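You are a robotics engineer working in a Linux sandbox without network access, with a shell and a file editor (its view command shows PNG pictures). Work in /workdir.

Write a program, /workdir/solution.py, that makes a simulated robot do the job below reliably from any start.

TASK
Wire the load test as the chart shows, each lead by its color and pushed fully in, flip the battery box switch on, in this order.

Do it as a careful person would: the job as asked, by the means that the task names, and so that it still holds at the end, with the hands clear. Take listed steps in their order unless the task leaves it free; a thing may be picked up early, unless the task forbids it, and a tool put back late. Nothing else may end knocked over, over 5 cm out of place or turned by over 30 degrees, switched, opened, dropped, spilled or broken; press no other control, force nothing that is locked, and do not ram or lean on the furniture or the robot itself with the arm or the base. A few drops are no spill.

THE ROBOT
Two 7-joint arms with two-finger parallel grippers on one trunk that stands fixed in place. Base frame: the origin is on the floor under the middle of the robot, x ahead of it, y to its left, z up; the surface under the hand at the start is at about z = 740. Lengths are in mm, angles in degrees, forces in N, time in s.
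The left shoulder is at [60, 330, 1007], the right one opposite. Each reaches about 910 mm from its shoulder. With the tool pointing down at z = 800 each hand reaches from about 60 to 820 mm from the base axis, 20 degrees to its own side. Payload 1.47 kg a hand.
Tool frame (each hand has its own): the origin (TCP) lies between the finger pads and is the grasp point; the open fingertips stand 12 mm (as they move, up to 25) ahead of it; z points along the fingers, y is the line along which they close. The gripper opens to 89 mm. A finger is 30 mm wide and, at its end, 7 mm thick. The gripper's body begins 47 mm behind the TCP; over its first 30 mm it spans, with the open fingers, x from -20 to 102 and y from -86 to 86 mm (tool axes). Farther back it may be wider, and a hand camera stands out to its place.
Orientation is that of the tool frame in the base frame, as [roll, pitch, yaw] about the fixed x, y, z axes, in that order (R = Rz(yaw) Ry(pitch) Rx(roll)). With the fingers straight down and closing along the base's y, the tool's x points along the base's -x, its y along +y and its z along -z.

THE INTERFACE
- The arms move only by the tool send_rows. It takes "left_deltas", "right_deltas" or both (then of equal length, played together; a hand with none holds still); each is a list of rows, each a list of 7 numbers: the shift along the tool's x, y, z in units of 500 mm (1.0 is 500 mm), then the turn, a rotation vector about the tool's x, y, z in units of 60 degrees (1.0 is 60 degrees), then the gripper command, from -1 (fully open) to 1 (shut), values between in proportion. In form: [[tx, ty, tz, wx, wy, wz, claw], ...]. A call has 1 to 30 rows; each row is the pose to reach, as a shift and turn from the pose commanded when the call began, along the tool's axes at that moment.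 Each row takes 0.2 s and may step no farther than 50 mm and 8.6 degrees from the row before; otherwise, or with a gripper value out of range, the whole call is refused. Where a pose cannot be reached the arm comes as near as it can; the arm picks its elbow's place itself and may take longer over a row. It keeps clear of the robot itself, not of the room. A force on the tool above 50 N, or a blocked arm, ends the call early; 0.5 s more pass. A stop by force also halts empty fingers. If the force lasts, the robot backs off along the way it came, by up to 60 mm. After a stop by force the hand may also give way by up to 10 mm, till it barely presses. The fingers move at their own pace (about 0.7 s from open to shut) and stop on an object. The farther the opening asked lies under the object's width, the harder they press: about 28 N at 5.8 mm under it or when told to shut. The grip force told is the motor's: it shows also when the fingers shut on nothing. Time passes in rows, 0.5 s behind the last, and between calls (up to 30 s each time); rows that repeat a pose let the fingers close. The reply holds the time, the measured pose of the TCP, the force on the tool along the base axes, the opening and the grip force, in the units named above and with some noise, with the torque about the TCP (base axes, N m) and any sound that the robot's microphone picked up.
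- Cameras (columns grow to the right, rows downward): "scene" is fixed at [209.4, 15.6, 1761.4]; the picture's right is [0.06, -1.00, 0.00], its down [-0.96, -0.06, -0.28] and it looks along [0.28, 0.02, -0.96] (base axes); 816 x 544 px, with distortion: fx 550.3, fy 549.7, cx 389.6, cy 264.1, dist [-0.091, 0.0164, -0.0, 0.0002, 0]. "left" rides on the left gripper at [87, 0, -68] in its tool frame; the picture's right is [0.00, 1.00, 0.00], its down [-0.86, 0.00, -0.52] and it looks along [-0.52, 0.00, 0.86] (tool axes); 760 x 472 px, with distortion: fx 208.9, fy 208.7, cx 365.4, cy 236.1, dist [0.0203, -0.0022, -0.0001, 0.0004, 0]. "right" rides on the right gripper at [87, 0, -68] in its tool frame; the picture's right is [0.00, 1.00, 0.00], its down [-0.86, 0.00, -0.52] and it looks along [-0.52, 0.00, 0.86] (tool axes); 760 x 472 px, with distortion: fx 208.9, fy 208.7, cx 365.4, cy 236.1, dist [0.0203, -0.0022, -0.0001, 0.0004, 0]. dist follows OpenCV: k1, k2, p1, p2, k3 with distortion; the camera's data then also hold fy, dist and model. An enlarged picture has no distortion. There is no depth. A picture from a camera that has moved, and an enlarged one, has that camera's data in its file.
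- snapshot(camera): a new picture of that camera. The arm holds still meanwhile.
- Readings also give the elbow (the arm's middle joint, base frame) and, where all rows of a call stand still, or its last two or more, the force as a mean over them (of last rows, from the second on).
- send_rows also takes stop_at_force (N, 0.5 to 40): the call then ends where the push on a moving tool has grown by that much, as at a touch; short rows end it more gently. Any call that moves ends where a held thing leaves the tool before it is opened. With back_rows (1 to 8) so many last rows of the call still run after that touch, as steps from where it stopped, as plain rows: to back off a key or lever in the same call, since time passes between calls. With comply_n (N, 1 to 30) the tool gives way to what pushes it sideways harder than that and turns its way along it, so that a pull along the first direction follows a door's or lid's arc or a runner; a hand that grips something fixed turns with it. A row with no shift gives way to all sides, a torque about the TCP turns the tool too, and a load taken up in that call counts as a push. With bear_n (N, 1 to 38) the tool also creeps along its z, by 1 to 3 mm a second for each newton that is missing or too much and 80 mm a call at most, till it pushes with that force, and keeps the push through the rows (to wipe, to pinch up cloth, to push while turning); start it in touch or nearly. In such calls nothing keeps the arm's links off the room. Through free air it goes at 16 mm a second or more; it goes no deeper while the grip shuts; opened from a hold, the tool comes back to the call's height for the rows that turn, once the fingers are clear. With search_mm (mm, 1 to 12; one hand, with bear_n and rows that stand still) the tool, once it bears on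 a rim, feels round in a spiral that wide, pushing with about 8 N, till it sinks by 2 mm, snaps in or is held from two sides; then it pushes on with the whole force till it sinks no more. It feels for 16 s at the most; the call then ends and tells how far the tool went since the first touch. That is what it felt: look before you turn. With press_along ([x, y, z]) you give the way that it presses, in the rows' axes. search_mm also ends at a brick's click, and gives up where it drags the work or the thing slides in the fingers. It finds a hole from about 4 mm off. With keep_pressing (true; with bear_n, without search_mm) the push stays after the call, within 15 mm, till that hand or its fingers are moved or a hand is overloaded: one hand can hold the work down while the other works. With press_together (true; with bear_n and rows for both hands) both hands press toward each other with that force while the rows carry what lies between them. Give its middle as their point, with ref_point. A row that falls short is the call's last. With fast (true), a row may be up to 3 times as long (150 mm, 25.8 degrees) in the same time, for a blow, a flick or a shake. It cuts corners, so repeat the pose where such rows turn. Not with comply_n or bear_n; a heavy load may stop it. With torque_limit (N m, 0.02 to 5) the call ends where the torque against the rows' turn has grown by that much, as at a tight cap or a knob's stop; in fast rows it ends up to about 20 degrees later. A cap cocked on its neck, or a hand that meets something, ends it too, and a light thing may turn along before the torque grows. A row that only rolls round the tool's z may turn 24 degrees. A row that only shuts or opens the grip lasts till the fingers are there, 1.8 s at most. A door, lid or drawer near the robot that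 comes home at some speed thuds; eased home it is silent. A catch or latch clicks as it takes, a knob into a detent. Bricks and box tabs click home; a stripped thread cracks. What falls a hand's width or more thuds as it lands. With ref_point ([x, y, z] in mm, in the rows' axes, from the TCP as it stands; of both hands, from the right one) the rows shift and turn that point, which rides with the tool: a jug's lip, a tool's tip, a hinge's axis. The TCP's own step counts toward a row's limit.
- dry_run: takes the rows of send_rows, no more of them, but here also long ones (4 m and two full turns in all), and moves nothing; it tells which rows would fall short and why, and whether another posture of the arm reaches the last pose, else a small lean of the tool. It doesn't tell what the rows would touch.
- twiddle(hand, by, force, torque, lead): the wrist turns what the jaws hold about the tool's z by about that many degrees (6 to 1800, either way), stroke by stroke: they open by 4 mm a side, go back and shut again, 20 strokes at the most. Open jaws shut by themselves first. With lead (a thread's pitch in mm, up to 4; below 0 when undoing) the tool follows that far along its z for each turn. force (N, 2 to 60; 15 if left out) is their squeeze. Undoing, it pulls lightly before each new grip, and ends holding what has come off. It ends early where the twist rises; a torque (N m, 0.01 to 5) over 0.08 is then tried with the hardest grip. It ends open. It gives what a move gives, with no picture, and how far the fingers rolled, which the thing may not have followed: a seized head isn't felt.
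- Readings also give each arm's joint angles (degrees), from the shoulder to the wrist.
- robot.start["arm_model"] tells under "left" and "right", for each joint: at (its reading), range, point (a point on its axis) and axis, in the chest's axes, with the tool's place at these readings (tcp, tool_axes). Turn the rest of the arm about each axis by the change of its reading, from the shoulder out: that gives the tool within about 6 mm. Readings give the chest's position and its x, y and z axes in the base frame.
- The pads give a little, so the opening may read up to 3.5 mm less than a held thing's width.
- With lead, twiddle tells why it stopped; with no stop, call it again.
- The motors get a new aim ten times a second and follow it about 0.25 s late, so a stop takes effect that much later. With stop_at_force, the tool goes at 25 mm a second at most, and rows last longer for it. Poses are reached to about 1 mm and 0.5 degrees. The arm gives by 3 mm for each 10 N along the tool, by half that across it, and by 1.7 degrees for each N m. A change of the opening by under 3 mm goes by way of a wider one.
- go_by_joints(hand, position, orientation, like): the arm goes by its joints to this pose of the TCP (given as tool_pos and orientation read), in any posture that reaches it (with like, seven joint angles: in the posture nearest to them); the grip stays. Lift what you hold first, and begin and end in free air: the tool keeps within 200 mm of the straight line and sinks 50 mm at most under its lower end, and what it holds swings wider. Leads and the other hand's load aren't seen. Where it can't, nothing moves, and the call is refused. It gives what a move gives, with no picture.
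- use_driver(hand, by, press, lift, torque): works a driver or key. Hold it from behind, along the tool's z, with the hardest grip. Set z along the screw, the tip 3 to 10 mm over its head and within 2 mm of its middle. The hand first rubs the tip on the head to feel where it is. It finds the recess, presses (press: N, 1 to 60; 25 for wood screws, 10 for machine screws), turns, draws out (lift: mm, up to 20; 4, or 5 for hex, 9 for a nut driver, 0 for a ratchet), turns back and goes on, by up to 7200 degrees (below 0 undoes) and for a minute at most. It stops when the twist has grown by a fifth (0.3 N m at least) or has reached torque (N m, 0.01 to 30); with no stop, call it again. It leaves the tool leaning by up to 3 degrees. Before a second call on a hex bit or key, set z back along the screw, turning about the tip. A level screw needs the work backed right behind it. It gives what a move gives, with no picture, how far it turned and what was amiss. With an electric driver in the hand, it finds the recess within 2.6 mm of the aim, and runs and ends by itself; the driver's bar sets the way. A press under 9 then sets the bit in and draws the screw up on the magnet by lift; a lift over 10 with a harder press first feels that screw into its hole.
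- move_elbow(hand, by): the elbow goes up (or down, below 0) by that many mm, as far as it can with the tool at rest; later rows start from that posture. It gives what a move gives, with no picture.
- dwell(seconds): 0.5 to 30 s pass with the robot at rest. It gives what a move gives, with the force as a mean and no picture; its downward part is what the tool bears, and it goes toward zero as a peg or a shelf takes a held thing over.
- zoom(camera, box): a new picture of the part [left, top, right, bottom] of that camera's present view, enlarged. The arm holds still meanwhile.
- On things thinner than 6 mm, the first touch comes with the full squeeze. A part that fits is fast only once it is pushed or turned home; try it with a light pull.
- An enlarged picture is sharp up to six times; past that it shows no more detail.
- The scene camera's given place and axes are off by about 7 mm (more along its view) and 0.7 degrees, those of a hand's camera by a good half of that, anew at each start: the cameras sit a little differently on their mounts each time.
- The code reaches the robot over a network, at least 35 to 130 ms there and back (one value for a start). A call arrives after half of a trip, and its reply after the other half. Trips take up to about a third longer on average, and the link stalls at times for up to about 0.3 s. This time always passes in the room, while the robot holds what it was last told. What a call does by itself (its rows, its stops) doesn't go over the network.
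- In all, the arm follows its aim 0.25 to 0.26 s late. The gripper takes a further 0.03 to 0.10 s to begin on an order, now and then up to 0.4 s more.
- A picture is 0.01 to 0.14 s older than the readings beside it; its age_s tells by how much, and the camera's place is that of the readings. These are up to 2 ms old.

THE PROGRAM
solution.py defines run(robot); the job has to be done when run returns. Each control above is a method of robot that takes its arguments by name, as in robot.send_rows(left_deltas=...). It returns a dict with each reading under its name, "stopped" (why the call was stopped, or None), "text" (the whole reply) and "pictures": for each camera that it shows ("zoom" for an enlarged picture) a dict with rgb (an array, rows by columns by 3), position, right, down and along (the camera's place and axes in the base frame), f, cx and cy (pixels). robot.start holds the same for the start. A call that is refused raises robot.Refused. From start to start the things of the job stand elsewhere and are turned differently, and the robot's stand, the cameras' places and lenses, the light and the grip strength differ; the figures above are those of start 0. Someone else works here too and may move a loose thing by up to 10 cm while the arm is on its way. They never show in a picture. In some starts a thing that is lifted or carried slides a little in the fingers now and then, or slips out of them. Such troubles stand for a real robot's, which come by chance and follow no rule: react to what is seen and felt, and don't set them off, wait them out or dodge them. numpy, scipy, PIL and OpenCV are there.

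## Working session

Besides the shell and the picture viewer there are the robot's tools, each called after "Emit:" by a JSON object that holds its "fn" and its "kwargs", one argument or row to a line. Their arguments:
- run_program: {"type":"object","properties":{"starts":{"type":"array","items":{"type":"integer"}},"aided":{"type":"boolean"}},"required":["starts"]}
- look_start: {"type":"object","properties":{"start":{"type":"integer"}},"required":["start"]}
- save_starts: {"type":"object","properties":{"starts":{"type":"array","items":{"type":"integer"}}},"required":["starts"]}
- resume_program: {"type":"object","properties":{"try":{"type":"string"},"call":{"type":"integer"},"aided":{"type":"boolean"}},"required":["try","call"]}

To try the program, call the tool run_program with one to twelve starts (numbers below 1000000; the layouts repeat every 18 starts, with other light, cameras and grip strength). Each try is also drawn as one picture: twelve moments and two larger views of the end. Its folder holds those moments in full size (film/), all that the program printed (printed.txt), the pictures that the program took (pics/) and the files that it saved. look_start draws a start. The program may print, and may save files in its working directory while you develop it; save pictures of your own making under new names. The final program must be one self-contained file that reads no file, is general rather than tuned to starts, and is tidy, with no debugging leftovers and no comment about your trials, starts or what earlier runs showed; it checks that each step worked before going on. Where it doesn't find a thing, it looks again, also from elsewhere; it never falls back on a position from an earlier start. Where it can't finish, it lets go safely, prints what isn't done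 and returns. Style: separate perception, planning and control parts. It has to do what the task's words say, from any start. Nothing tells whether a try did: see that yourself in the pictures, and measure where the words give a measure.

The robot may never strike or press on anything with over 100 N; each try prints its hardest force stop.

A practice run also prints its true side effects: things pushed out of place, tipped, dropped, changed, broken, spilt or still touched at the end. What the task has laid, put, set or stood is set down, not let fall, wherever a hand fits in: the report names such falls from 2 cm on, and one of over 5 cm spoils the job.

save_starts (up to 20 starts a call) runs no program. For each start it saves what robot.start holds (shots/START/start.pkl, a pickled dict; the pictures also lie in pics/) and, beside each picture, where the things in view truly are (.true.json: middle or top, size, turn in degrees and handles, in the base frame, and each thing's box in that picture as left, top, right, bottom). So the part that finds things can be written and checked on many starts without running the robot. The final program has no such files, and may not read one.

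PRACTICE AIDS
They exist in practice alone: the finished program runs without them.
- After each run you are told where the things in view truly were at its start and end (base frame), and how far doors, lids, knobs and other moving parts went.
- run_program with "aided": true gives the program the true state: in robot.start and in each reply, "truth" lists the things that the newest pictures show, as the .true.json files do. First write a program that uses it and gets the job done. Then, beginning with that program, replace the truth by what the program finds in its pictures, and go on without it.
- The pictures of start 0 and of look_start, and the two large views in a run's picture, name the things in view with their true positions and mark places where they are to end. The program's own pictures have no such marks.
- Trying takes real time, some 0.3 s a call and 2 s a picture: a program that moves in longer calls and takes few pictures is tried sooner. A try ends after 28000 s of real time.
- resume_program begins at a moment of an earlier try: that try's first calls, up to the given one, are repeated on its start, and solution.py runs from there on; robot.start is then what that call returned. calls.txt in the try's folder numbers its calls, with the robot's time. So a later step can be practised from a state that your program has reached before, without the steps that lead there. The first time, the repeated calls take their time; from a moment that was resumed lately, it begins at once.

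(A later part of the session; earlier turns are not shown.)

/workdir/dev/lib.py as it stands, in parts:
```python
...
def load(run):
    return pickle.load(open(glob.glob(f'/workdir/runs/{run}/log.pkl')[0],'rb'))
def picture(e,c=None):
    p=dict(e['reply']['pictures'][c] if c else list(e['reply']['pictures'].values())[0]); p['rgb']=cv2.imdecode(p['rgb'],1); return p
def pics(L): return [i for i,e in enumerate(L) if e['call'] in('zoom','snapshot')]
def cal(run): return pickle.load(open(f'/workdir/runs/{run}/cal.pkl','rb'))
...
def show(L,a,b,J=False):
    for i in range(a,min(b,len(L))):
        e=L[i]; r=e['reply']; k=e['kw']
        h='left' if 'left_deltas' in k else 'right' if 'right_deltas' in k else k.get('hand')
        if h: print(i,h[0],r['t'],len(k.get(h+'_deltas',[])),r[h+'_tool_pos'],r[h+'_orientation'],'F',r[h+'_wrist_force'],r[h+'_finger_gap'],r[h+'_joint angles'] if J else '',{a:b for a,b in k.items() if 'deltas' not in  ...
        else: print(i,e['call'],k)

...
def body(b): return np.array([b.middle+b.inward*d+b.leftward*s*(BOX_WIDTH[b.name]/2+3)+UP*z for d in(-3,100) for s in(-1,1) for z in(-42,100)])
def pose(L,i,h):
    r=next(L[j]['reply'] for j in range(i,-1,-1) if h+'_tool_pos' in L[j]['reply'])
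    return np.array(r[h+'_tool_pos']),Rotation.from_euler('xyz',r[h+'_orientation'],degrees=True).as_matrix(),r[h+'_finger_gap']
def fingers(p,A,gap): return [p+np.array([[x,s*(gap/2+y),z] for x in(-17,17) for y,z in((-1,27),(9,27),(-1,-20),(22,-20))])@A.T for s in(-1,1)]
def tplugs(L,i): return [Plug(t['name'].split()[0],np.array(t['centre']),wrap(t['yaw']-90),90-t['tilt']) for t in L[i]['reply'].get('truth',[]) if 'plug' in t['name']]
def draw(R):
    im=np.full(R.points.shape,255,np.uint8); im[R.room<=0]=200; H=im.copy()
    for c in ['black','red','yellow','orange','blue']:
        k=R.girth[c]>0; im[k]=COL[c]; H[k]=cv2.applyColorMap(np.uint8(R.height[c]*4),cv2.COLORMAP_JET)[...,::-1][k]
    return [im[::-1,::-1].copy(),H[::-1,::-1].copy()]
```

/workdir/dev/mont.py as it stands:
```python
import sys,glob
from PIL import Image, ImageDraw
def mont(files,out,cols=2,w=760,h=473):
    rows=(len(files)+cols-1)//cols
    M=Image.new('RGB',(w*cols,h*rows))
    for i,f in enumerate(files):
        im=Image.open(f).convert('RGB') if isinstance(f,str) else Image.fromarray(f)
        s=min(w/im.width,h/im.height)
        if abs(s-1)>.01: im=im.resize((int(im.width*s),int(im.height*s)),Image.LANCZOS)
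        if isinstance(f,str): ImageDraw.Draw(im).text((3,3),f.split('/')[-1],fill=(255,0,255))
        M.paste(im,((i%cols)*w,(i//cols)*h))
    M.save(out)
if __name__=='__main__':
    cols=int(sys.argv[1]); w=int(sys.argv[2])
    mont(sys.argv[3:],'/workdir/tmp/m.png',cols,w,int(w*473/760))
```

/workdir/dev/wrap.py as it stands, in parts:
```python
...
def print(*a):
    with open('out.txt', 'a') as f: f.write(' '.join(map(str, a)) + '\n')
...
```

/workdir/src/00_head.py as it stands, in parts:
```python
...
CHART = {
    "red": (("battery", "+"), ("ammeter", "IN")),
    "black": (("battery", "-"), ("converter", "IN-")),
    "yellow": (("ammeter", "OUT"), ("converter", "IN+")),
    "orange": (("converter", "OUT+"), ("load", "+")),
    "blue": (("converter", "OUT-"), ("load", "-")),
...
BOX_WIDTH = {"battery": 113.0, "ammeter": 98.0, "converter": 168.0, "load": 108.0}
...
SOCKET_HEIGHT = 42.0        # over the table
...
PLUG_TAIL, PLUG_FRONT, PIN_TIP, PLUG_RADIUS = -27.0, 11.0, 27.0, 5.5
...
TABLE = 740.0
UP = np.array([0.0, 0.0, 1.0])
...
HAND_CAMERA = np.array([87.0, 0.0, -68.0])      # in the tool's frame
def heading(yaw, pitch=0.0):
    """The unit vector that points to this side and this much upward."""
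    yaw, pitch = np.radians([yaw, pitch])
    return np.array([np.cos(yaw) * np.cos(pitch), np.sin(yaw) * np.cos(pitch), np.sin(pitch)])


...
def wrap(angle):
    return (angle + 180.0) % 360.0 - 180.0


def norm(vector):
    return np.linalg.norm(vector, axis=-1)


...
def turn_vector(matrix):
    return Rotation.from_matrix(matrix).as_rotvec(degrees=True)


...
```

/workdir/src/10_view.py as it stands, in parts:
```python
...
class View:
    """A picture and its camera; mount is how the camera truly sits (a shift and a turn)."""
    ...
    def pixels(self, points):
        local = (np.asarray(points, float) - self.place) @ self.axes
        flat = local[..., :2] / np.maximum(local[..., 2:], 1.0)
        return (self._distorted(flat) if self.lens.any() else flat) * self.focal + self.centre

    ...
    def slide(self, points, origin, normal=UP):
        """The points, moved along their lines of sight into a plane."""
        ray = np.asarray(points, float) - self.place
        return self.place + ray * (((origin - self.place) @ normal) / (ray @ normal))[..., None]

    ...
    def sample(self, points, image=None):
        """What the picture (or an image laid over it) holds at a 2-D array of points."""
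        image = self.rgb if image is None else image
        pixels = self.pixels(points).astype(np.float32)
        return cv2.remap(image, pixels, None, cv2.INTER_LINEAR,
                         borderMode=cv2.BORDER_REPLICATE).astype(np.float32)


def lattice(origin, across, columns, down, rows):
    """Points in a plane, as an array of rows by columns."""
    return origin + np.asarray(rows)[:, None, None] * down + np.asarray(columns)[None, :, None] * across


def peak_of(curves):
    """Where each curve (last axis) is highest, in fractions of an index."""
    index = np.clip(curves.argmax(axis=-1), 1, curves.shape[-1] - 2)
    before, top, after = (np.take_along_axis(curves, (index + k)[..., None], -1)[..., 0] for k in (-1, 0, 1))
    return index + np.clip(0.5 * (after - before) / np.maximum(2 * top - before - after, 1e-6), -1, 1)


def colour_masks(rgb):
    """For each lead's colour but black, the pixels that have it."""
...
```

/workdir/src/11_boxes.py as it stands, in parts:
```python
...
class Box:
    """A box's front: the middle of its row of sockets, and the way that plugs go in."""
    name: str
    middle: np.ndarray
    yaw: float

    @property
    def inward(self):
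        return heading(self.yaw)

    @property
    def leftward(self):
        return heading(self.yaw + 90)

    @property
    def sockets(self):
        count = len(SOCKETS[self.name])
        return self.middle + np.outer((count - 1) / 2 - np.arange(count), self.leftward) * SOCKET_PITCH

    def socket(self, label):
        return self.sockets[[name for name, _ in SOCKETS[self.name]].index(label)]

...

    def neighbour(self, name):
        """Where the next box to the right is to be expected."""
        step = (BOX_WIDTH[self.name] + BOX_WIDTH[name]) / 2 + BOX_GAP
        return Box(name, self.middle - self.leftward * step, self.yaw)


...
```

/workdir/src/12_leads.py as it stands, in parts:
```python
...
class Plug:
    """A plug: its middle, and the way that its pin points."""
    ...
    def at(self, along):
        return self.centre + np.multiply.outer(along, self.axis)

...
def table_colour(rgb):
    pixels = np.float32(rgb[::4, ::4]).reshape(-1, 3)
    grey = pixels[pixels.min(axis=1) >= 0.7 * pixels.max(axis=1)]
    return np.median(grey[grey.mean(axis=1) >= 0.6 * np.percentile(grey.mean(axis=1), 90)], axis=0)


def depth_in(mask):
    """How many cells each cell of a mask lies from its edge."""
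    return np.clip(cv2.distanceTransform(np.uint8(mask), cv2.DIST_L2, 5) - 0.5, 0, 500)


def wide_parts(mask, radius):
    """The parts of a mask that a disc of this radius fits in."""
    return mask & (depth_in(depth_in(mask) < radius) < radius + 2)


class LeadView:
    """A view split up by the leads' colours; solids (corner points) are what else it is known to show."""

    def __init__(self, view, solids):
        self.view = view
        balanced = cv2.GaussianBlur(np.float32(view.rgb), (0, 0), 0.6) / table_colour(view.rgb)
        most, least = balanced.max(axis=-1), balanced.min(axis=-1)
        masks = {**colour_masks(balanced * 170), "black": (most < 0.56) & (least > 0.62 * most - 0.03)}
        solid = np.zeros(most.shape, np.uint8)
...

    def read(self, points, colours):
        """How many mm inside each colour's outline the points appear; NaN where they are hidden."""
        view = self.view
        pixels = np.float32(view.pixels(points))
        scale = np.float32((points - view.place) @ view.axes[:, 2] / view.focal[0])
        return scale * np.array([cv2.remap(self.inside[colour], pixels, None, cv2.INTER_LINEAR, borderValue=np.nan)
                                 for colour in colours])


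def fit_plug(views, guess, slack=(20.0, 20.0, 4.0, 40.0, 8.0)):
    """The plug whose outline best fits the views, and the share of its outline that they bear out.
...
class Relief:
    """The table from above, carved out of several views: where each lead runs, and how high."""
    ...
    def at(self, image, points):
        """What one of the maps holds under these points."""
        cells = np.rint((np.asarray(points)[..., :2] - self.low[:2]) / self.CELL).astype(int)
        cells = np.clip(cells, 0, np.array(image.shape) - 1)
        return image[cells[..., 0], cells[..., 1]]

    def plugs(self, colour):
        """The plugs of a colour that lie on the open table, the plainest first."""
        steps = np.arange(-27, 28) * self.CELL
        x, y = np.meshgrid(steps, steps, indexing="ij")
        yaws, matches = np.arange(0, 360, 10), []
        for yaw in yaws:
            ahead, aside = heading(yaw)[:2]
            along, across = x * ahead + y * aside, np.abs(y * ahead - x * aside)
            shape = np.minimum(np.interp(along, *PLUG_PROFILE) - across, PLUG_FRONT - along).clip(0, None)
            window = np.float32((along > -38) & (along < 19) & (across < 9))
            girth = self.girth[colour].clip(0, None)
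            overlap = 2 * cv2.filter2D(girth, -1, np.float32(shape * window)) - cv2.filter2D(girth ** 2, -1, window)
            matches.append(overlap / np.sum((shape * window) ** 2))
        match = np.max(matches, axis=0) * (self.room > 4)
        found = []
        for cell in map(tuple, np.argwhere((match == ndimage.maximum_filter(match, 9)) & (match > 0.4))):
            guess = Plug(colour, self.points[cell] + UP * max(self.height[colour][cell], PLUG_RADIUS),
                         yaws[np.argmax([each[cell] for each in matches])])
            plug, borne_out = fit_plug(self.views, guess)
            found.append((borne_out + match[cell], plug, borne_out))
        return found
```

View /workdir/tmp/m.png

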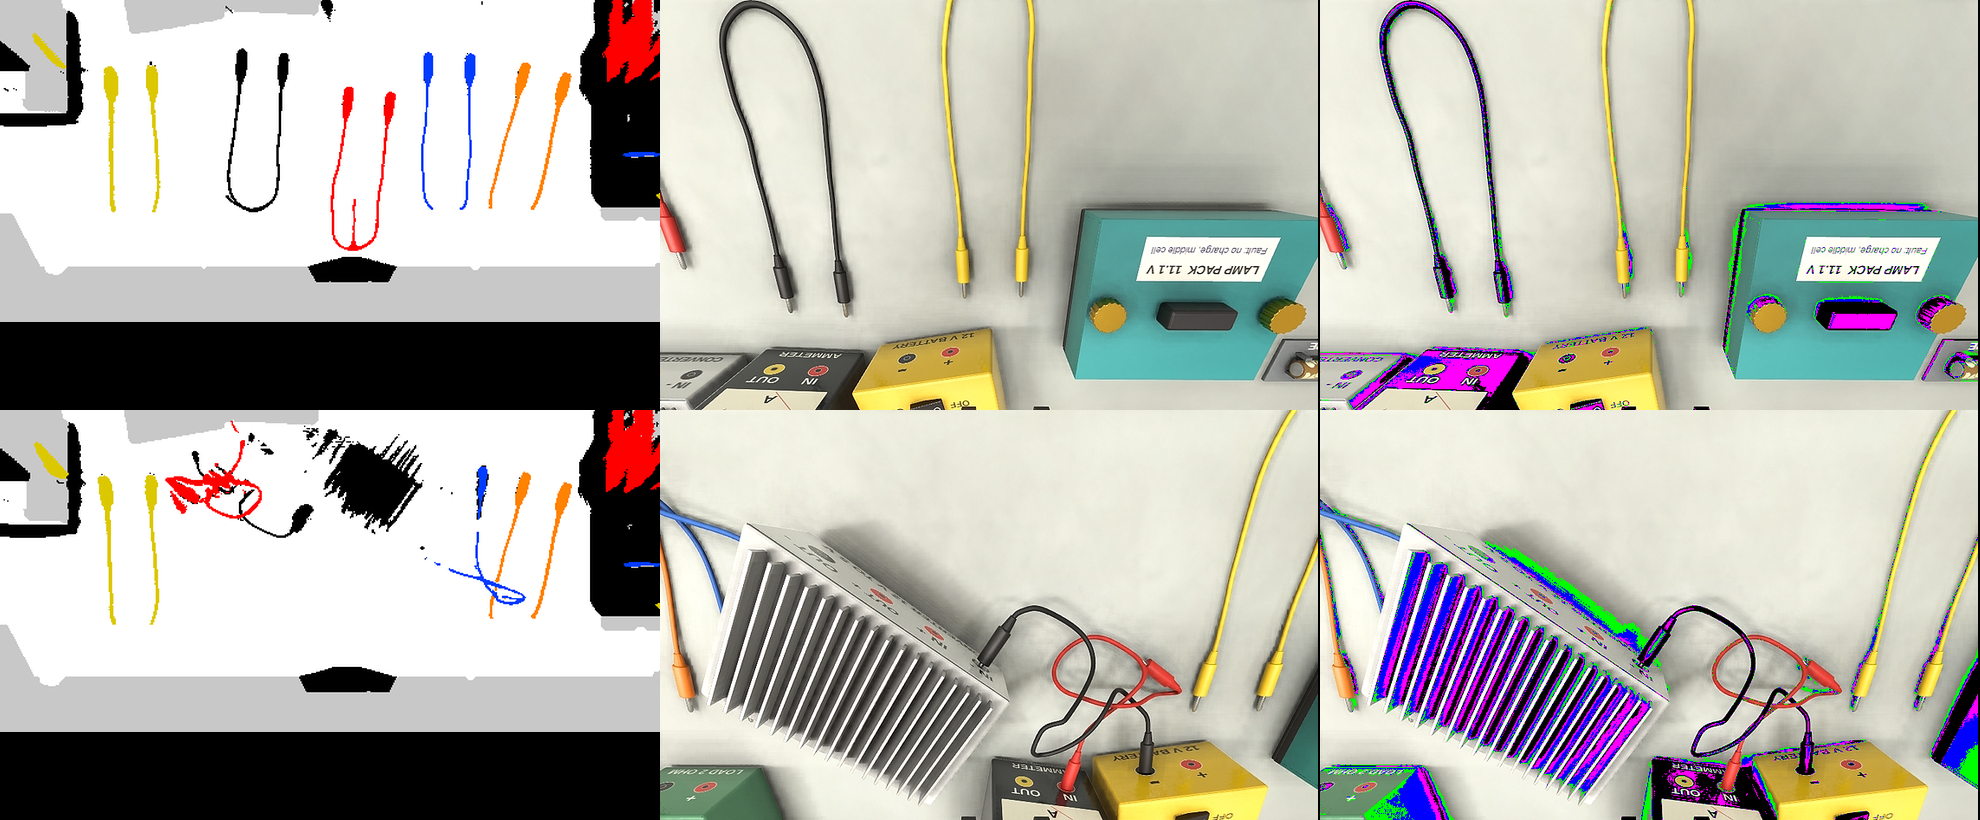

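```bash
cd /workdir && python3 - <<'E'
p='/workdir/src/12_leads.py'; s=open(p).read()
a=s.index("class LeadView:"); b=s.index("    def read(self, points, colours):")
s=s[:a]+'''def grown(mask, radius):
    return depth_in(~mask) < radius


class LeadView:
    """A view split up by the leads' colours; solids (corner points) are what else it is known to show."""

    def __init__(self, view, solids):
        self.view = view
        millimetre = view.focal[0] / (view.place[2] - TABLE)
        balanced = cv2.GaussianBlur(np.float32(view.rgb), (0, 0), 0.6) / table_colour(view.rgb)
        most, least = balanced.max(axis=-1), balanced.min(axis=-1)
        grey = least > 0.62 * most - 0.03
        black = grey & (most < 0.6) & grown(grey & (most < 0.43), 1.0)
        masks = {**colour_masks(balanced * 170), "black": ~grown(~grown(black, 1.5 * millimetre), 1.5 * millimetre)}
        solid = np.zeros(most.shape, np.uint8)
        for corners in solids:
            cv2.fillConvexPoly(solid, cv2.convexHull(np.int32(view.pixels(corners).clip(-9999, 9999))), 1)
        masks = {colour: cv2.medianBlur(np.uint8(mask), 3) > solid for colour, mask in masks.items()}
        thin = {colour: mask & ~wide_parts(mask, 10 * millimetre) for colour, mask in masks.items()}
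        self.inside = {}
        for colour, mask in masks.items():
            hidden = np.any([solid] + [thin[other] for other in masks if other != colour], axis=0)
            self.inside[colour] = np.where(grown(hidden, 1.0), np.nan, depth_in(mask) - depth_in(~mask))
        self.bare = np.float32((most > 0.56) & (least > 0.7 * most) & (solid == 0))

'''+s[b:]
a=s.index("    def plugs(self, colour):")
s=s[:a]+'''    def plugs(self, colour):
        """The plugs of a colour that lie on the open table, the plainest first."""
        girth = cv2.GaussianBlur(self.girth[colour].clip(0, None), (0, 0), 1.0) * (self.room > 4)
        peaks = np.argwhere((girth == ndimage.maximum_filter(girth, 9)) & (girth > 2.4))
        found = []
        for cell in sorted(map(tuple, peaks), key=lambda peak: -girth[peak])[:8]:
            place = self.points[cell] + UP * max(self.height[colour][cell], PLUG_RADIUS)
            rods = [Plug(colour, place + heading(yaw) * shift, yaw)
                    for yaw in range(0, 180, 6) for shift in range(-12, 13, 3)]
            rod = max(rods, key=lambda rod: self.at(girth, rod.at(np.arange(-15.0, 16.0))).sum())
            found += [fit_plug(self.views, Plug(colour, rod.centre + 5 * heading(yaw), yaw))
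                      for yaw in (rod.yaw, rod.yaw - 180)]
        plugs = []
        for plug, borne_out in sorted(found, key=lambda fit: -fit[1]):
            if borne_out > 0.5 and all(norm(plug.at(-5.0) - other.at(np.array([-20.0, -12.0, -5.0, 3.0]))).min() > 8
                                       for other in plugs):
                plug.q = borne_out
                plugs.append(plug)
        return plugs
'''
s=s.replace("return mask & (depth_in(depth_in(mask) < radius) < radius + 2)","return mask & grown(depth_in(mask) >= radius, radius + 2)")
open(p,'w').write(s)
E
cat > tmp/a.py <<'E'
exec(open('/workdir/dev/lib.py').read())
run=sys.argv[1]; L=load(run); mounts,bx=cal(run); boxes={n:Box(n,*b) for n,b in bx.items()}
S=[i for i in pics(L) if L[i]['kw'].get('box')==[148,0,582,270]]
ims=[]
for k in map(int,sys.argv[2:]):
    t=time.time(); I=S[6*k:6*k+6]
    V=[LeadView(View(picture(L[i]),mounts[L[i]['kw']['camera']]),[body(b) for b in boxes.values()]+fingers(*pose(L,i,L[i]['kw']['camera']))) for i in I]
    t1=time.time(); m=boxes['battery'].middle
    R=Relief(V,m+[-370,-600,0],m+[30,220,0]); t2=time.time()
    T=sum([tplugs(L,i) for i in I],[])
    o=[]
    for c in CHART:
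        for p in R.plugs(c):
            tp=min([t for t in T if t.colour==c],key=lambda t:norm(t.centre-p.centre))
            o.append(f"{c[:3]} q{p.q:.2f} d{norm((p.centre-tp.centre)[:2]):.1f} z{p.centre[2]-740:.0f} a{wrap(p.yaw-tp.yaw):.0f}")
    print(k,' | '.join(o),round(time.time()-t2,1))
    ims+=draw(R)[:1]
mont(ims,'/workdir/tmp/m.png',2,820,400)
E
python3 tmp/a.py 007_start18 0 2 3 4 8 10;python3 tmp/a.py 007_start16 0 2 3 4; python3 tmp/a.py 007_start13 0 1 2 3 5 7 9 10
```

```text
0 red q1.00 d1.1 z7 a-1 | red q0.98 d0.8 z7 a-1 | bla q0.88 d1.1 z5 a0 | bla q0.80 d1.1 z4 a0 | yel q1.00 d1.6 z5 a0 | yel q0.98 d1.4 z5 a-0 | ora q0.99 d0.2 z6 a-1 | ora q0.97 d0.5 z7 a-0 | blu q0.98 d0.9 z7 a1 | blu q0.97 d0.5 z7 a0 5.1
2 red q0.99 d0.6 z7 a-1 | red q0.98 d1.1 z7 a-1 | bla q0.86 d1.0 z6 a-0 | bla q0.82 d1.1 z5 a0 | yel q0.68 d10.1 z43 a1 | ora q0.99 d0.4 z6 a-1 | ora q0.96 d0.5 z7 a-0 | blu q0.99 d0.7 z7 a0 | blu q0.99 d0.7 z7 a0 4.8
3 red q0.99 d0.8 z8 a-0 | red q0.94 d1.0 z7 a1 | bla q0.85 d1.4 z6 a-0 | bla q0.57 d13.6 z46 a-111 | yel q0.55 d33.0 z43 a180 | ora q1.00 d0.3 z7 a-1 | ora q0.98 d0.6 z7 a-0 | blu q0.99 d0.7 z7 a0 | blu q0.99 d0.6 z7 a0 4.8
4 red q0.98 d1.0 z7 a-0 | red q0.98 d0.7 z7 a-1 | ora q0.94 d0.4 z7 a0 | ora q0.89 d0.1 z6 a-0 | blu q0.96 d0.8 z7 a0 | blu q0.87 d0.7 z7 a-0 4.3
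8 red q1.00 d0.7 z7 a-0 | yel q0.53 d36.1 z43 a176 | blu q0.99 d0.8 z7 a0 | blu q0.95 d0.8 z5 a2 4.1
10 red q0.90 d0.8 z7 a0 | bla q0.79 d1.8 z43 a0 | bla q0.63 d277.1 z51 a-12 | yel q0.89 d1.5 z43 a1 | ora q0.99 d0.8 z44 a-1 | ora q0.74 d5.4 z42 a-2 | blu q0.98 d0.9 z7 a0 | blu q0.96 d0.9 z7 a-0 5.4
0 red q0.97 d0.4 z5 a-0 | red q0.96 d0.9 z5 a-0 | bla q0.85 d1.1 z4 a0 | bla q0.84 d0.8 z3 a0 | bla q0.71 d103.6 z9 a-175 | yel q1.00 d0.6 z5 a-1 | yel q1.00 d1.0 z5 a-0 | ora q1.00 d0.9 z5 a-1 | ora q0.96 d1.6 z5 a-0 | blu q0.99 d0.7 z5 a0 | blu q0.99 d0.8 z5 a0 5.0
2 red q0.97 d0.7 z5 a-0 | red q0.97 d1.2 z5 a0 | bla q0.78 d41.0 z16 a-179 | yel q1.00 d0.3 z5 a-0 | yel q0.94 d0.6 z5 a-1 | ora q1.00 d0.6 z6 a-0 | ora q0.97 d1.2 z5 a-0 | blu q1.00 d0.8 z5 a0 | blu q0.98 d0.9 z5 a0 4.6
3 red q0.94 d0.5 z6 a180 | bla q0.69 d40.8 z14 a178 | bla q0.66 d310.6 z32 a-1 | yel q0.98 d0.8 z4 a-0 | yel q0.97 d0.4 z4 a-1 | ora q1.00 d0.6 z5 a-1 | ora q0.90 d1.5 z5 a-0 | blu q0.98 d0.8 z5 a0 | blu q0.96 d0.7 z5 a0 4.8
4 red q0.76 d2.1 z14 a1 | bla q0.65 d449.0 z44 a-120 | bla q0.60 d0.6 z44 a-1 | yel q1.00 d0.6 z5 a0 | yel q0.76 d5.2 z7 a-2 | ora q1.00 d0.8 z6 a-0 | ora q1.00 d1.6 z5 a-0 | blu q0.97 d1.9 z5 a-1 5.0
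0 red q0.96 d1.0 z6 a-0 | red q0.94 d0.4 z7 a-0 | bla q0.86 d0.5 z5 a-0 | bla q0.81 d0.8 z5 a-1 | yel q1.00 d0.8 z6 a-1 | yel q0.95 d0.6 z6 a-1 | ora q0.96 d0.6 z6 a-0 | ora q0.89 d0.8 z6 a-0 | blu q0.98 d1.3 z6 a0 | blu q0.97 d1.0 z6 a-0 4.2
1 red q0.88 d0.4 z5 a-0 | bla q0.82 d0.8 z5 a0 | bla q0.72 d0.3 z5 a1 | bla q0.67 d405.8 z71 a-0 | yel q1.00 d0.5 z5 a-1 | yel q0.96 d0.6 z5 a-1 | ora q0.95 d0.7 z6 a-0 | ora q0.95 d1.0 z6 a-0 | blu q0.97 d1.5 z6 a0 | blu q0.94 d0.8 z6 a-0 4.5
2 red q0.59 d30.2 z40 a-173 | bla q0.85 d0.7 z5 a0 | bla q0.79 d0.2 z4 a-0 | yel q1.00 d0.7 z6 a-1 | yel q0.95 d0.6 z6 a-0 | ora q0.96 d0.9 z6 a-0 | ora q0.95 d0.6 z6 a-0 | blu q0.99 d1.1 z6 a0 | blu q0.96 d1.2 z6 a0 4.4
3 red q0.59 d32.2 z40 a-174 | red q0.54 d32.9 z43 a179 | bla q0.77 d1.3 z4 a-1 | bla q0.73 d0.5 z4 a-1 | yel q1.00 d0.4 z5 a0 | yel q0.59 d32.9 z40 a178 | ora q0.96 d1.0 z6 a-1 | ora q0.96 d0.7 z6 a-0 | blu q0.99 d1.1 z6 a0 | blu q0.97 d1.4 z6 a-0 5.0
5 red q1.00 d0.8 z43 a0 | bla q0.85 d2.0 z4 a0 | yel q1.00 d1.6 z40 a0 | yel q0.52 d22.3 z41 a5 | ora q0.96 d0.4 z6 a-0 | ora q0.95 d0.6 z6 a-0 | blu q1.00 d1.1 z6 a0 | blu q0.99 d0.9 z6 a0 4.4
7 red q0.60 d33.3 z40 a-174 | bla q0.88 d1.9 z5 a0 | bla q0.68 d406.7 z76 a9 | yel q1.00 d1.7 z41 a-0 | yel q0.58 d31.0 z43 a-173 | ora q0.98 d0.9 z7 a-0 | ora q0.94 d0.7 z7 a-0 | blu q0.98 d1.2 z7 a-1 4.3
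9 red q0.76 d10.5 z40 a0 | red q0.51 d18.4 z42 a-1 | bla q0.85 d1.9 z4 a-0 | yel q0.99 d1.4 z40 a-1 | yel q0.57 d16.7 z43 a2 | ora q0.95 d1.1 z6 a0 | ora q0.65 d11.4 z41 a-0 4.3
10 red q0.55 d14.5 z42 a0 | bla q0.86 d1.0 z5 a-1 | yel q0.91 d2.2 z40 a-1 | yel q0.61 d18.0 z42 a5 | ora q0.58 d13.7 z44 a3 4.5
```

View /workdir/tmp/m.png

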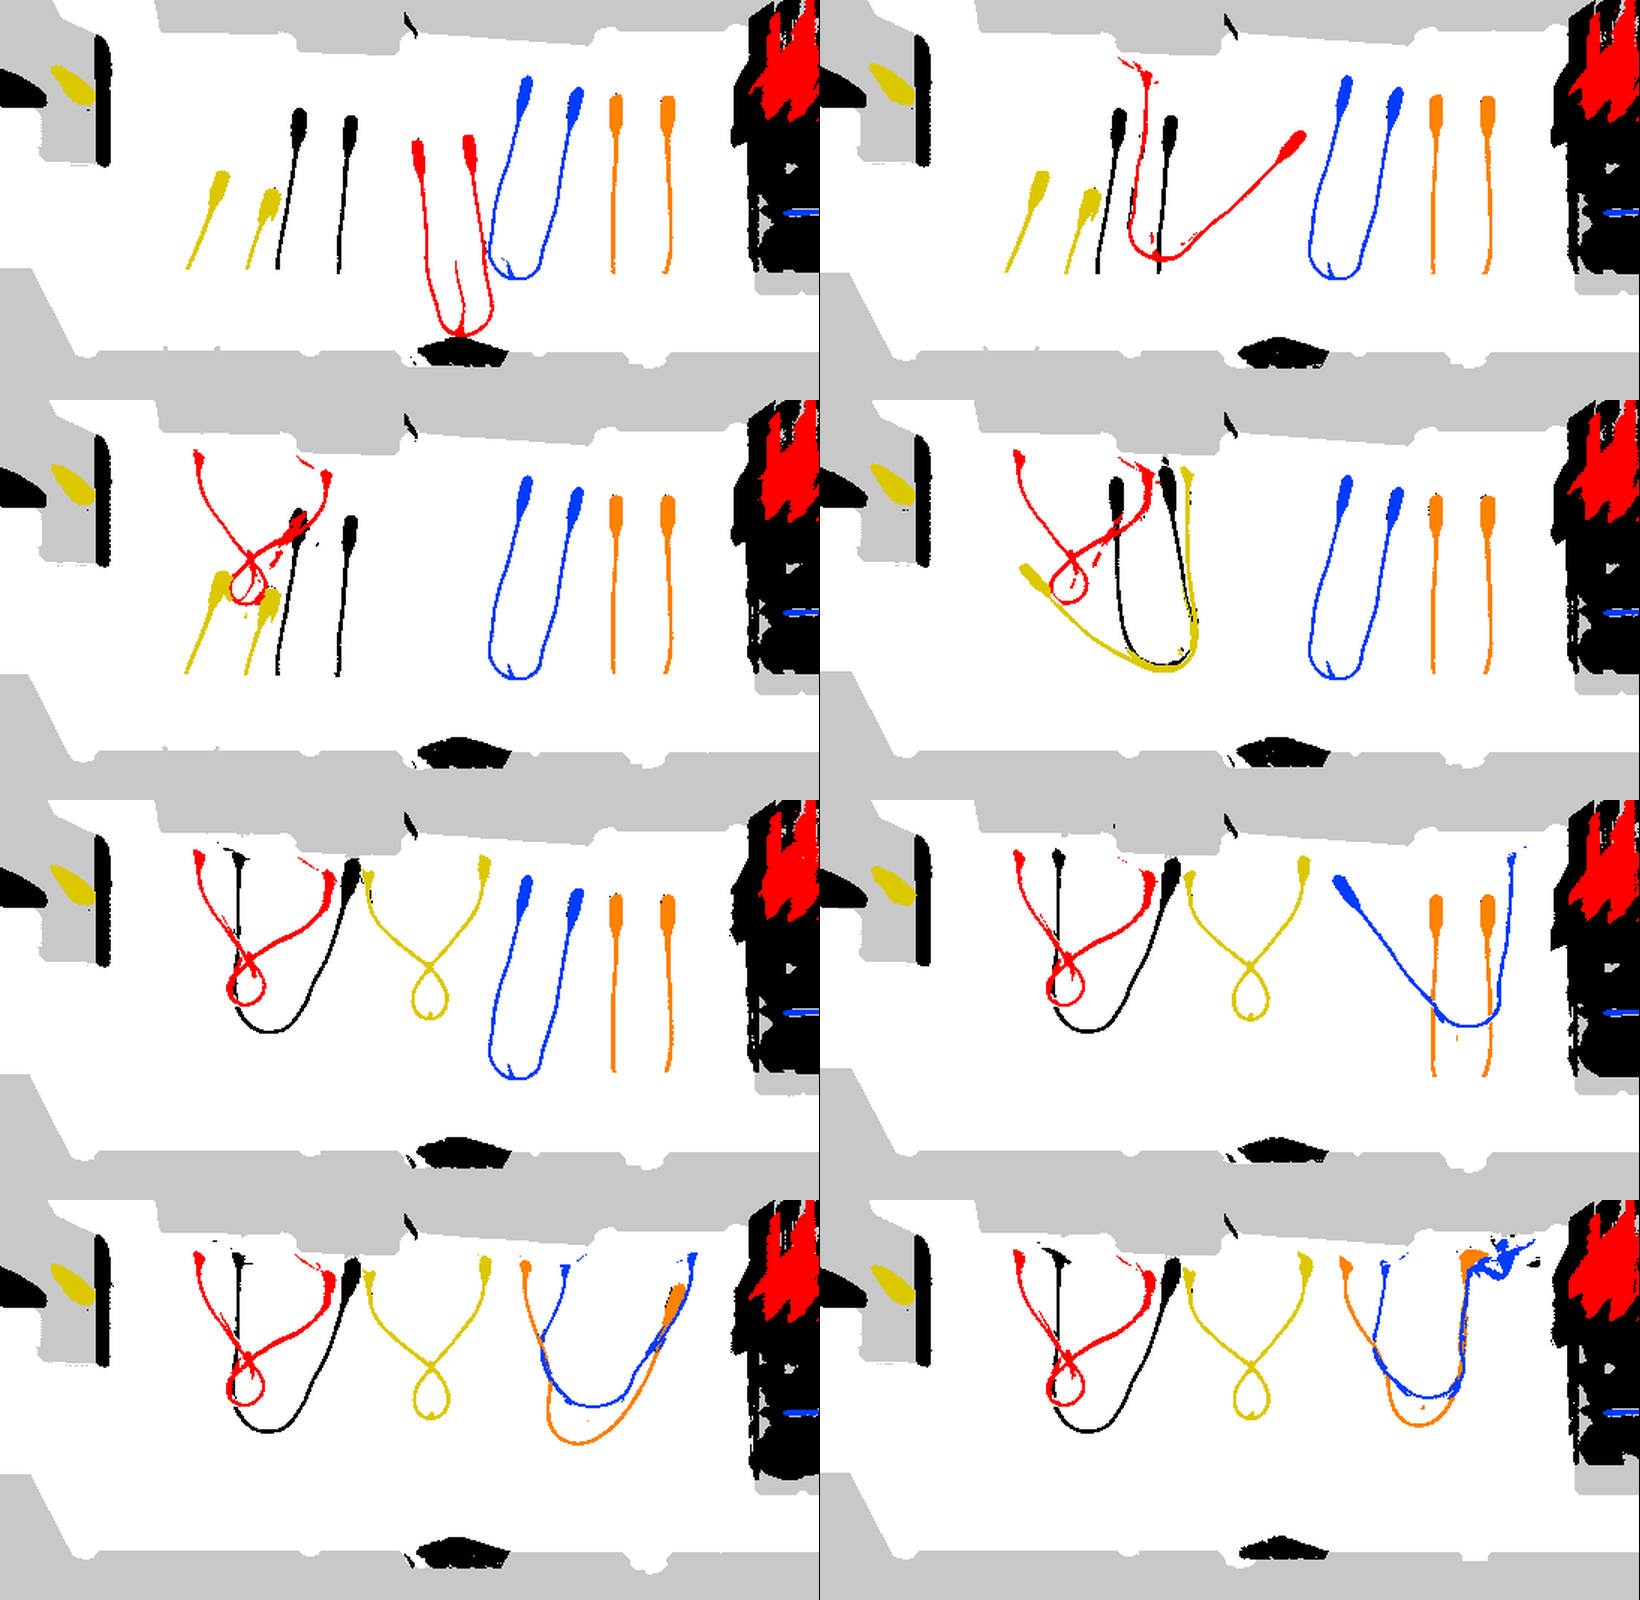

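```bash
cd /workdir && python3 - <<'E'
p='/workdir/src/11_boxes.py'; s=open(p).read()
s=s.replace('''    def neighbour(self, name):''','''    @property
    def bulk(self):
        """The corners of a block that holds the box."""
        half = BOX_WIDTH[self.name] / 2 + 4
        return np.array([self.middle + self.inward * depth + self.leftward * side + UP * rise
                         for depth in (-4, 100) for side in (-half, half) for rise in (-SOCKET_HEIGHT, 90)])

    def neighbour(self, name):''')
s+='''def print_on_front(view, box, margin=0.0):
    """The lines printed on a box's front, as if seen from straight ahead, and the place of each cell."""
    half = BOX_WIDTH[box.name] / 2 - 9 + margin
    points = lattice(box.middle, box.leftward, np.arange(-half, half, 0.5), UP, np.arange(-32 - margin, 26 + margin, 0.5))
    light = np.log(view.sample(points) + 20)
    lines = cv2.GaussianBlur(light, (0, 0), 1.6) - cv2.GaussianBlur(light, (0, 0), 5.0)
    return lines / np.sqrt(cv2.GaussianBlur(lines ** 2, (0, 0), 8.0).mean(axis=-1, keepdims=True) + 0.002), points


def follow_box(view, box, known_print, margin, turns):
    """Where a box stands now, by the print on its front, and how well that matches."""
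    def best_at(yaw):
        turned = Box(box.name, box.middle, yaw)
        match = cv2.matchTemplate(print_on_front(view, turned, margin)[0], known_print, cv2.TM_CCORR_NORMED)
        row, column = np.unravel_index(match.argmax(), match.shape)
        seen = box.middle + (peak_of(match[row]) / 2 - margin) * turned.leftward \\
            + (peak_of(match[:, column]) / 2 - margin) * UP
        return Box(box.name, view.slide(seen, box.middle), yaw), float(match.max())

    for turns, next_margin in ((turns, 6.0), (np.arange(-4, 5, 2), 3.0)):
        box, _ = max((best_at(box.yaw + turn) for turn in turns), key=lambda fit: fit[1])
        margin = next_margin
    matches = np.array([best_at(box.yaw + turn)[1] for turn in range(-2, 3)])
    return best_at(box.yaw + peak_of(matches) - 2)


'''
open(p,'w').write(s)
E
cat > tmp/b.py <<'E'
exec(open('/workdir/dev/lib.py').read())
for run in ('007_start13','007_start18'):
    L=load(run); mounts,bx=cal(run); boxes={n:Box(n,*b) for n,b in bx.items()}; b0=dict(boxes)
    P=[i for i in pics(L) if L[i]['call']=='zoom']
    VV=lambda i:View(picture(L[i]),mounts[L[i]['kw']['camera']])
    T={n:print_on_front(VV(P[k]),boxes[n])[0] for n,k in (('battery',0),('ammeter',1),('load',6),('converter',10))}
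    S=[i for i in pics(L) if L[i]['kw'].get('box')==[148,0,582,270]]
    for k in range(0,11,2):
        V=[VV(i) for i in S[6*k:6*k+6]]; V=[V[j] for j in (0,2,3,5)]; o=[]; t=time.time()
        for n,b in boxes.items():
            v=min(V,key=lambda v:abs(v.place[1]-b.middle[1]))
            boxes[n],q=follow_box(v,b,T[n],30.,np.arange(-15,16,3)); o.append(f"{n[:3]} {(boxes[n].middle-b0[n].middle)[:2]} {boxes[n].yaw:.1f} q{q:.2f}")
        print(k,' | '.join(o),round(time.time()-t,1))
    TP={tuple(p.centre):p for i in S[-6:] for p in tplugs(L,i) if p.centre[2]>775}
    for p in TP.values():
        b=min(boxes.values(),key=lambda b:norm(b.sockets-p.centre).min()); s=b.sockets[norm(b.sockets-p.centre).argmin()]
        print(b.name,p.at(11.)-s,p.yaw,round(b.yaw,1))
E
python3 tmp/b.py
```

```text
0 amm [-0.06 -0.38] -2.0 q0.88 | bat [ 0.5  -0.27] -0.8 q0.82 | con [ 0.28 -0.07] -4.3 q0.96 | loa [ 0.14 -0.1 ] 0.1 q0.95 0.9
2 amm [0.78 0.05] -2.2 q0.75 | bat [0.62 0.12] -0.8 q0.67 | con [ 0.34 -0.29] -4.3 q0.96 | loa [-0.03 -0.04] 0.1 q0.94 0.9
4 amm [ 1.95 -1.53] -1.0 q0.61 | bat [ 0.51 -0.17] -0.8 q0.68 | con [ 0.15 -0.38] -4.3 q0.93 | loa [ 0.05 -0.18] 0.1 q0.95 0.9
6 amm [ 1.98 -1.42] -1.0 q0.62 | bat [ 0.72 -0.18] -0.9 q0.55 | con [ 0.39 -0.13] -4.3 q0.92 | loa [ 0.31 -0.14] 0.1 q0.95 0.9
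8 amm [ 1.8  -1.48] -1.0 q0.62 | bat [ 0.4  -0.27] -0.9 q0.55 | con [ 1.52 -1.26] -3.4 q0.84 | loa [ 0.22 -0.18] 0.2 q0.79 0.9
10 amm [ 2.03 -2.03] -1.0 q0.62 | bat [ 0.55 -0.25] -0.8 q0.55 | con [ 1.27 -1.31] -3.4 q0.79 | loa [-7.43  3.96] -1.6 q0.66 0.9
battery [-0.08  0.07 -0.19] -1.0 -0.8
ammeter [-1.43  0.4  -0.19] -1.0 -1.0
battery [-0.68  0.08  0.  ] -1.0 -0.8
converter [-10.97  -0.18  -4.34] -4.0 -3.4
ammeter [-0.72  0.59  0.  ] 0.0 -1.0
converter [-3.48 -0.07 -0.19] -3.0 -3.4
load [-8.25  0.07 -1.58] -1.0 -1.6
converter [ 0.9  -0.33  0.  ] -4.0 -3.4
load [-0.15 -1.14 -0.19] -2.0 -1.6
0 amm [ 0.03 -0.19] 0.2 q0.94 | bat [ 0.11 -0.03] -3.3 q0.78 | con [-0.16 -0.62] 0.1 q0.95 | loa [-0.22 -0.39] 0.2 q0.88 0.9
2 amm [ 0.77 -1.96] 1.5 q0.80 | bat [ 0.21 -0.41] -3.3 q0.79 | con [ 0.23 -0.56] 0.2 q0.85 | loa [-0.09 -0.29] 0.2 q0.88 0.9
4 amm [ 0.92 -2.17] 1.3 q0.81 | bat [ 0.71 -0.8 ] -3.3 q0.66 | con [0.52 0.39] -0.1 q0.77 | loa [-0.01 -0.33] 0.2 q0.88 0.9
6 amm [ 1.64 -0.46] 0.0 q0.65 | bat [0.19 0.15] -3.2 q0.66 | con [0.57 0.12] -0.1 q0.77 | loa [ 0.18 -0.14] 0.2 q0.88 0.9
8 amm [ 1.64 -0.35] 0.1 q0.65 | bat [ 0.23 -0.17] -3.2 q0.66 | con [0.43 0.12] -0.1 q0.70 | loa [0.35 0.04] -0.2 q0.72 0.9
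10 amm [ 1.65 -0.48] 0.1 q0.65 | bat [ 0.01 -0.2 ] -3.3 q0.65 | con [ -0.43 -12.19] 3.2 q0.11 | loa [0.1  0.18] -0.2 q0.70 0.9
battery [0.27 1.15 0.  ] -3.0 -3.3
converter [-33.42 -16.25  -0.19] 10.0 3.2
ammeter [-0.71  1.48  0.  ] 0.0 0.1
ammeter [0.22 1.67 0.  ] 1.0 0.1
converter [-28.66 -15.32  -0.19] 10.0 3.2
converter [-22.94 -14.19  -0.19] 11.0 3.2
load [-1.18  0.31  0.  ] 0.0 -0.2
```

```bash
cd /workdir && cat > tmp/b.py <<'E'
exec(open('/workdir/dev/lib.py').read())
for run in ('007_start13','007_start18','007_start16'):
    L=load(run); mounts,bx=cal(run)
    P=[i for i in pics(L) if L[i]['call']=='zoom']
    for h in ('left','right'):
        D=[]
        for i in P:
            if L[i]['kw']['camera']!=h or L[i]['kw']['box']==[148,0,582,270]: continue
            v=View(picture(L[i])); p,A,g=pose(L,i,h)
            D.append(np.concatenate([A.T@(v.place-p)-HAND_CAMERA,turn_vector(A.T@v.axes),[p[2]]]))
        D=np.array(D); D[:,3:6]-=np.median(D[:,3:6],0); k=D[:,6]<772
        print(run,h,len(D),'all',D[:,:6].mean(0),D[:,:6].std(0),'low',D[k,:3].mean(0),D[k,:6].std(0))
print(L[P[0]]['reply']['text'][:600]); print({k:v for k,v in picture(L[P[0]]).items() if k!='rgb'})
print(L[60]['reply']['text'])
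E
python3 tmp/b.py; cat runs/007_start18/printed.txt | head
```

```text
007_start13 left 49 all [-0.39 -0.2   1.78 -0.    0.    0.  ] [0.23 0.27 0.17 0.04 0.03 0.04] low [-0.29 -0.25  1.8 ] [0.25 0.39 0.08 0.04 0.02 0.03]
007_start13 right 26 all [ 0.51  0.74  0.74 -0.    0.    0.  ] [0.27 0.26 0.14 0.03 0.04 0.03] low [0.68 0.74 0.7 ] [0.24 0.2  0.08 0.04 0.04 0.02]
007_start18 left 41 all [-0.01 -0.73  1.33 -0.01  0.    0.01] [0.29 0.25 0.16 0.03 0.04 0.03] low [ 0.05 -0.58  1.3 ] [0.34 0.25 0.15 0.02 0.05 0.03]
007_start18 right 40 all [-1.13  0.95  1.06  0.    0.01 -0.  ] [0.36 0.29 0.18 0.03 0.05 0.03] low [-0.86  1.11  1.04] [0.29 0.23 0.11 0.03 0.05 0.02]
007_start16 left 31 all [-0.07  0.44  0.93  0.    0.01  0.01] [0.39 0.25 0.21 0.04 0.06 0.04] low [-0.34  0.32  1.  ] [0.45 0.24 0.18 0.04 0.06 0.05]
007_start16 right 19 all [-0.59 -0.73  0.8  -0.    0.   -0.  ] [0.21 0.17 0.18 0.04 0.04 0.02] low [-0.74 -0.71  0.75] [0.15 0.19 0.18 0.02 0.04 0.02]
6.00 times; it has an f, cx and cy of its own
{'position': array([412.5, 187.4, 957.6]), 'right': array([0., 1., 0.]), 'down': array([ 0.78, -0.  ,  0.63]), 'along': array([ 0.63,  0.  , -0.78]), 'f': 1253.1, 'cx': 385.4, 'cy': -83.4, 'age_s': 0.091}
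t: 85.1
left_tool_pos: [473.9, 336.1, 989.3]
left_orientation: [-179.9, 0.0, 180.0]
left_wrist_force: [-0.6, -0.7, 0.2]
left_mean force: [0.02, -0.03, -0.21]
left_ft_torque: [-0.02, -0.02, 0.04]
left_finger_gap: 16.4
left_grasp_force: 0.0
left_joint angles: [-88.9, 54.9, 113.3, 121.2, -48.7, 88.7, -140.6]
left_elbow: [112.1, 556.1, 1193.5]
right_tool_pos: [640.8, -46.9, 805.5]
right_orientation: [179.9, 7.7, 179.8]
right_wrist_force: [0.0, -0.3, 0.1]
right_mean force: [-0.16, 0.0, -0.11]
right_ft_torque: [-0.01, -0.02, -0.01]
right_finger_gap: 16.6
right_grasp_force: 0.1
right_joint angles: [-18.0, 66.7, 70.2, 85.0, -70.9, 70.1, -118.6]
right_elbow: [337.3, -369.5, 1104.6]
right joints allow a turn about the tool's z of: [350.0, -50.0]
chest position: [-0.0, 0.0, 1006.9]
chest axes: [[1.0, 0.0, 0.0], [0.0, 1.0, 0.0], [0.0, 0.0, 1.0]]
```

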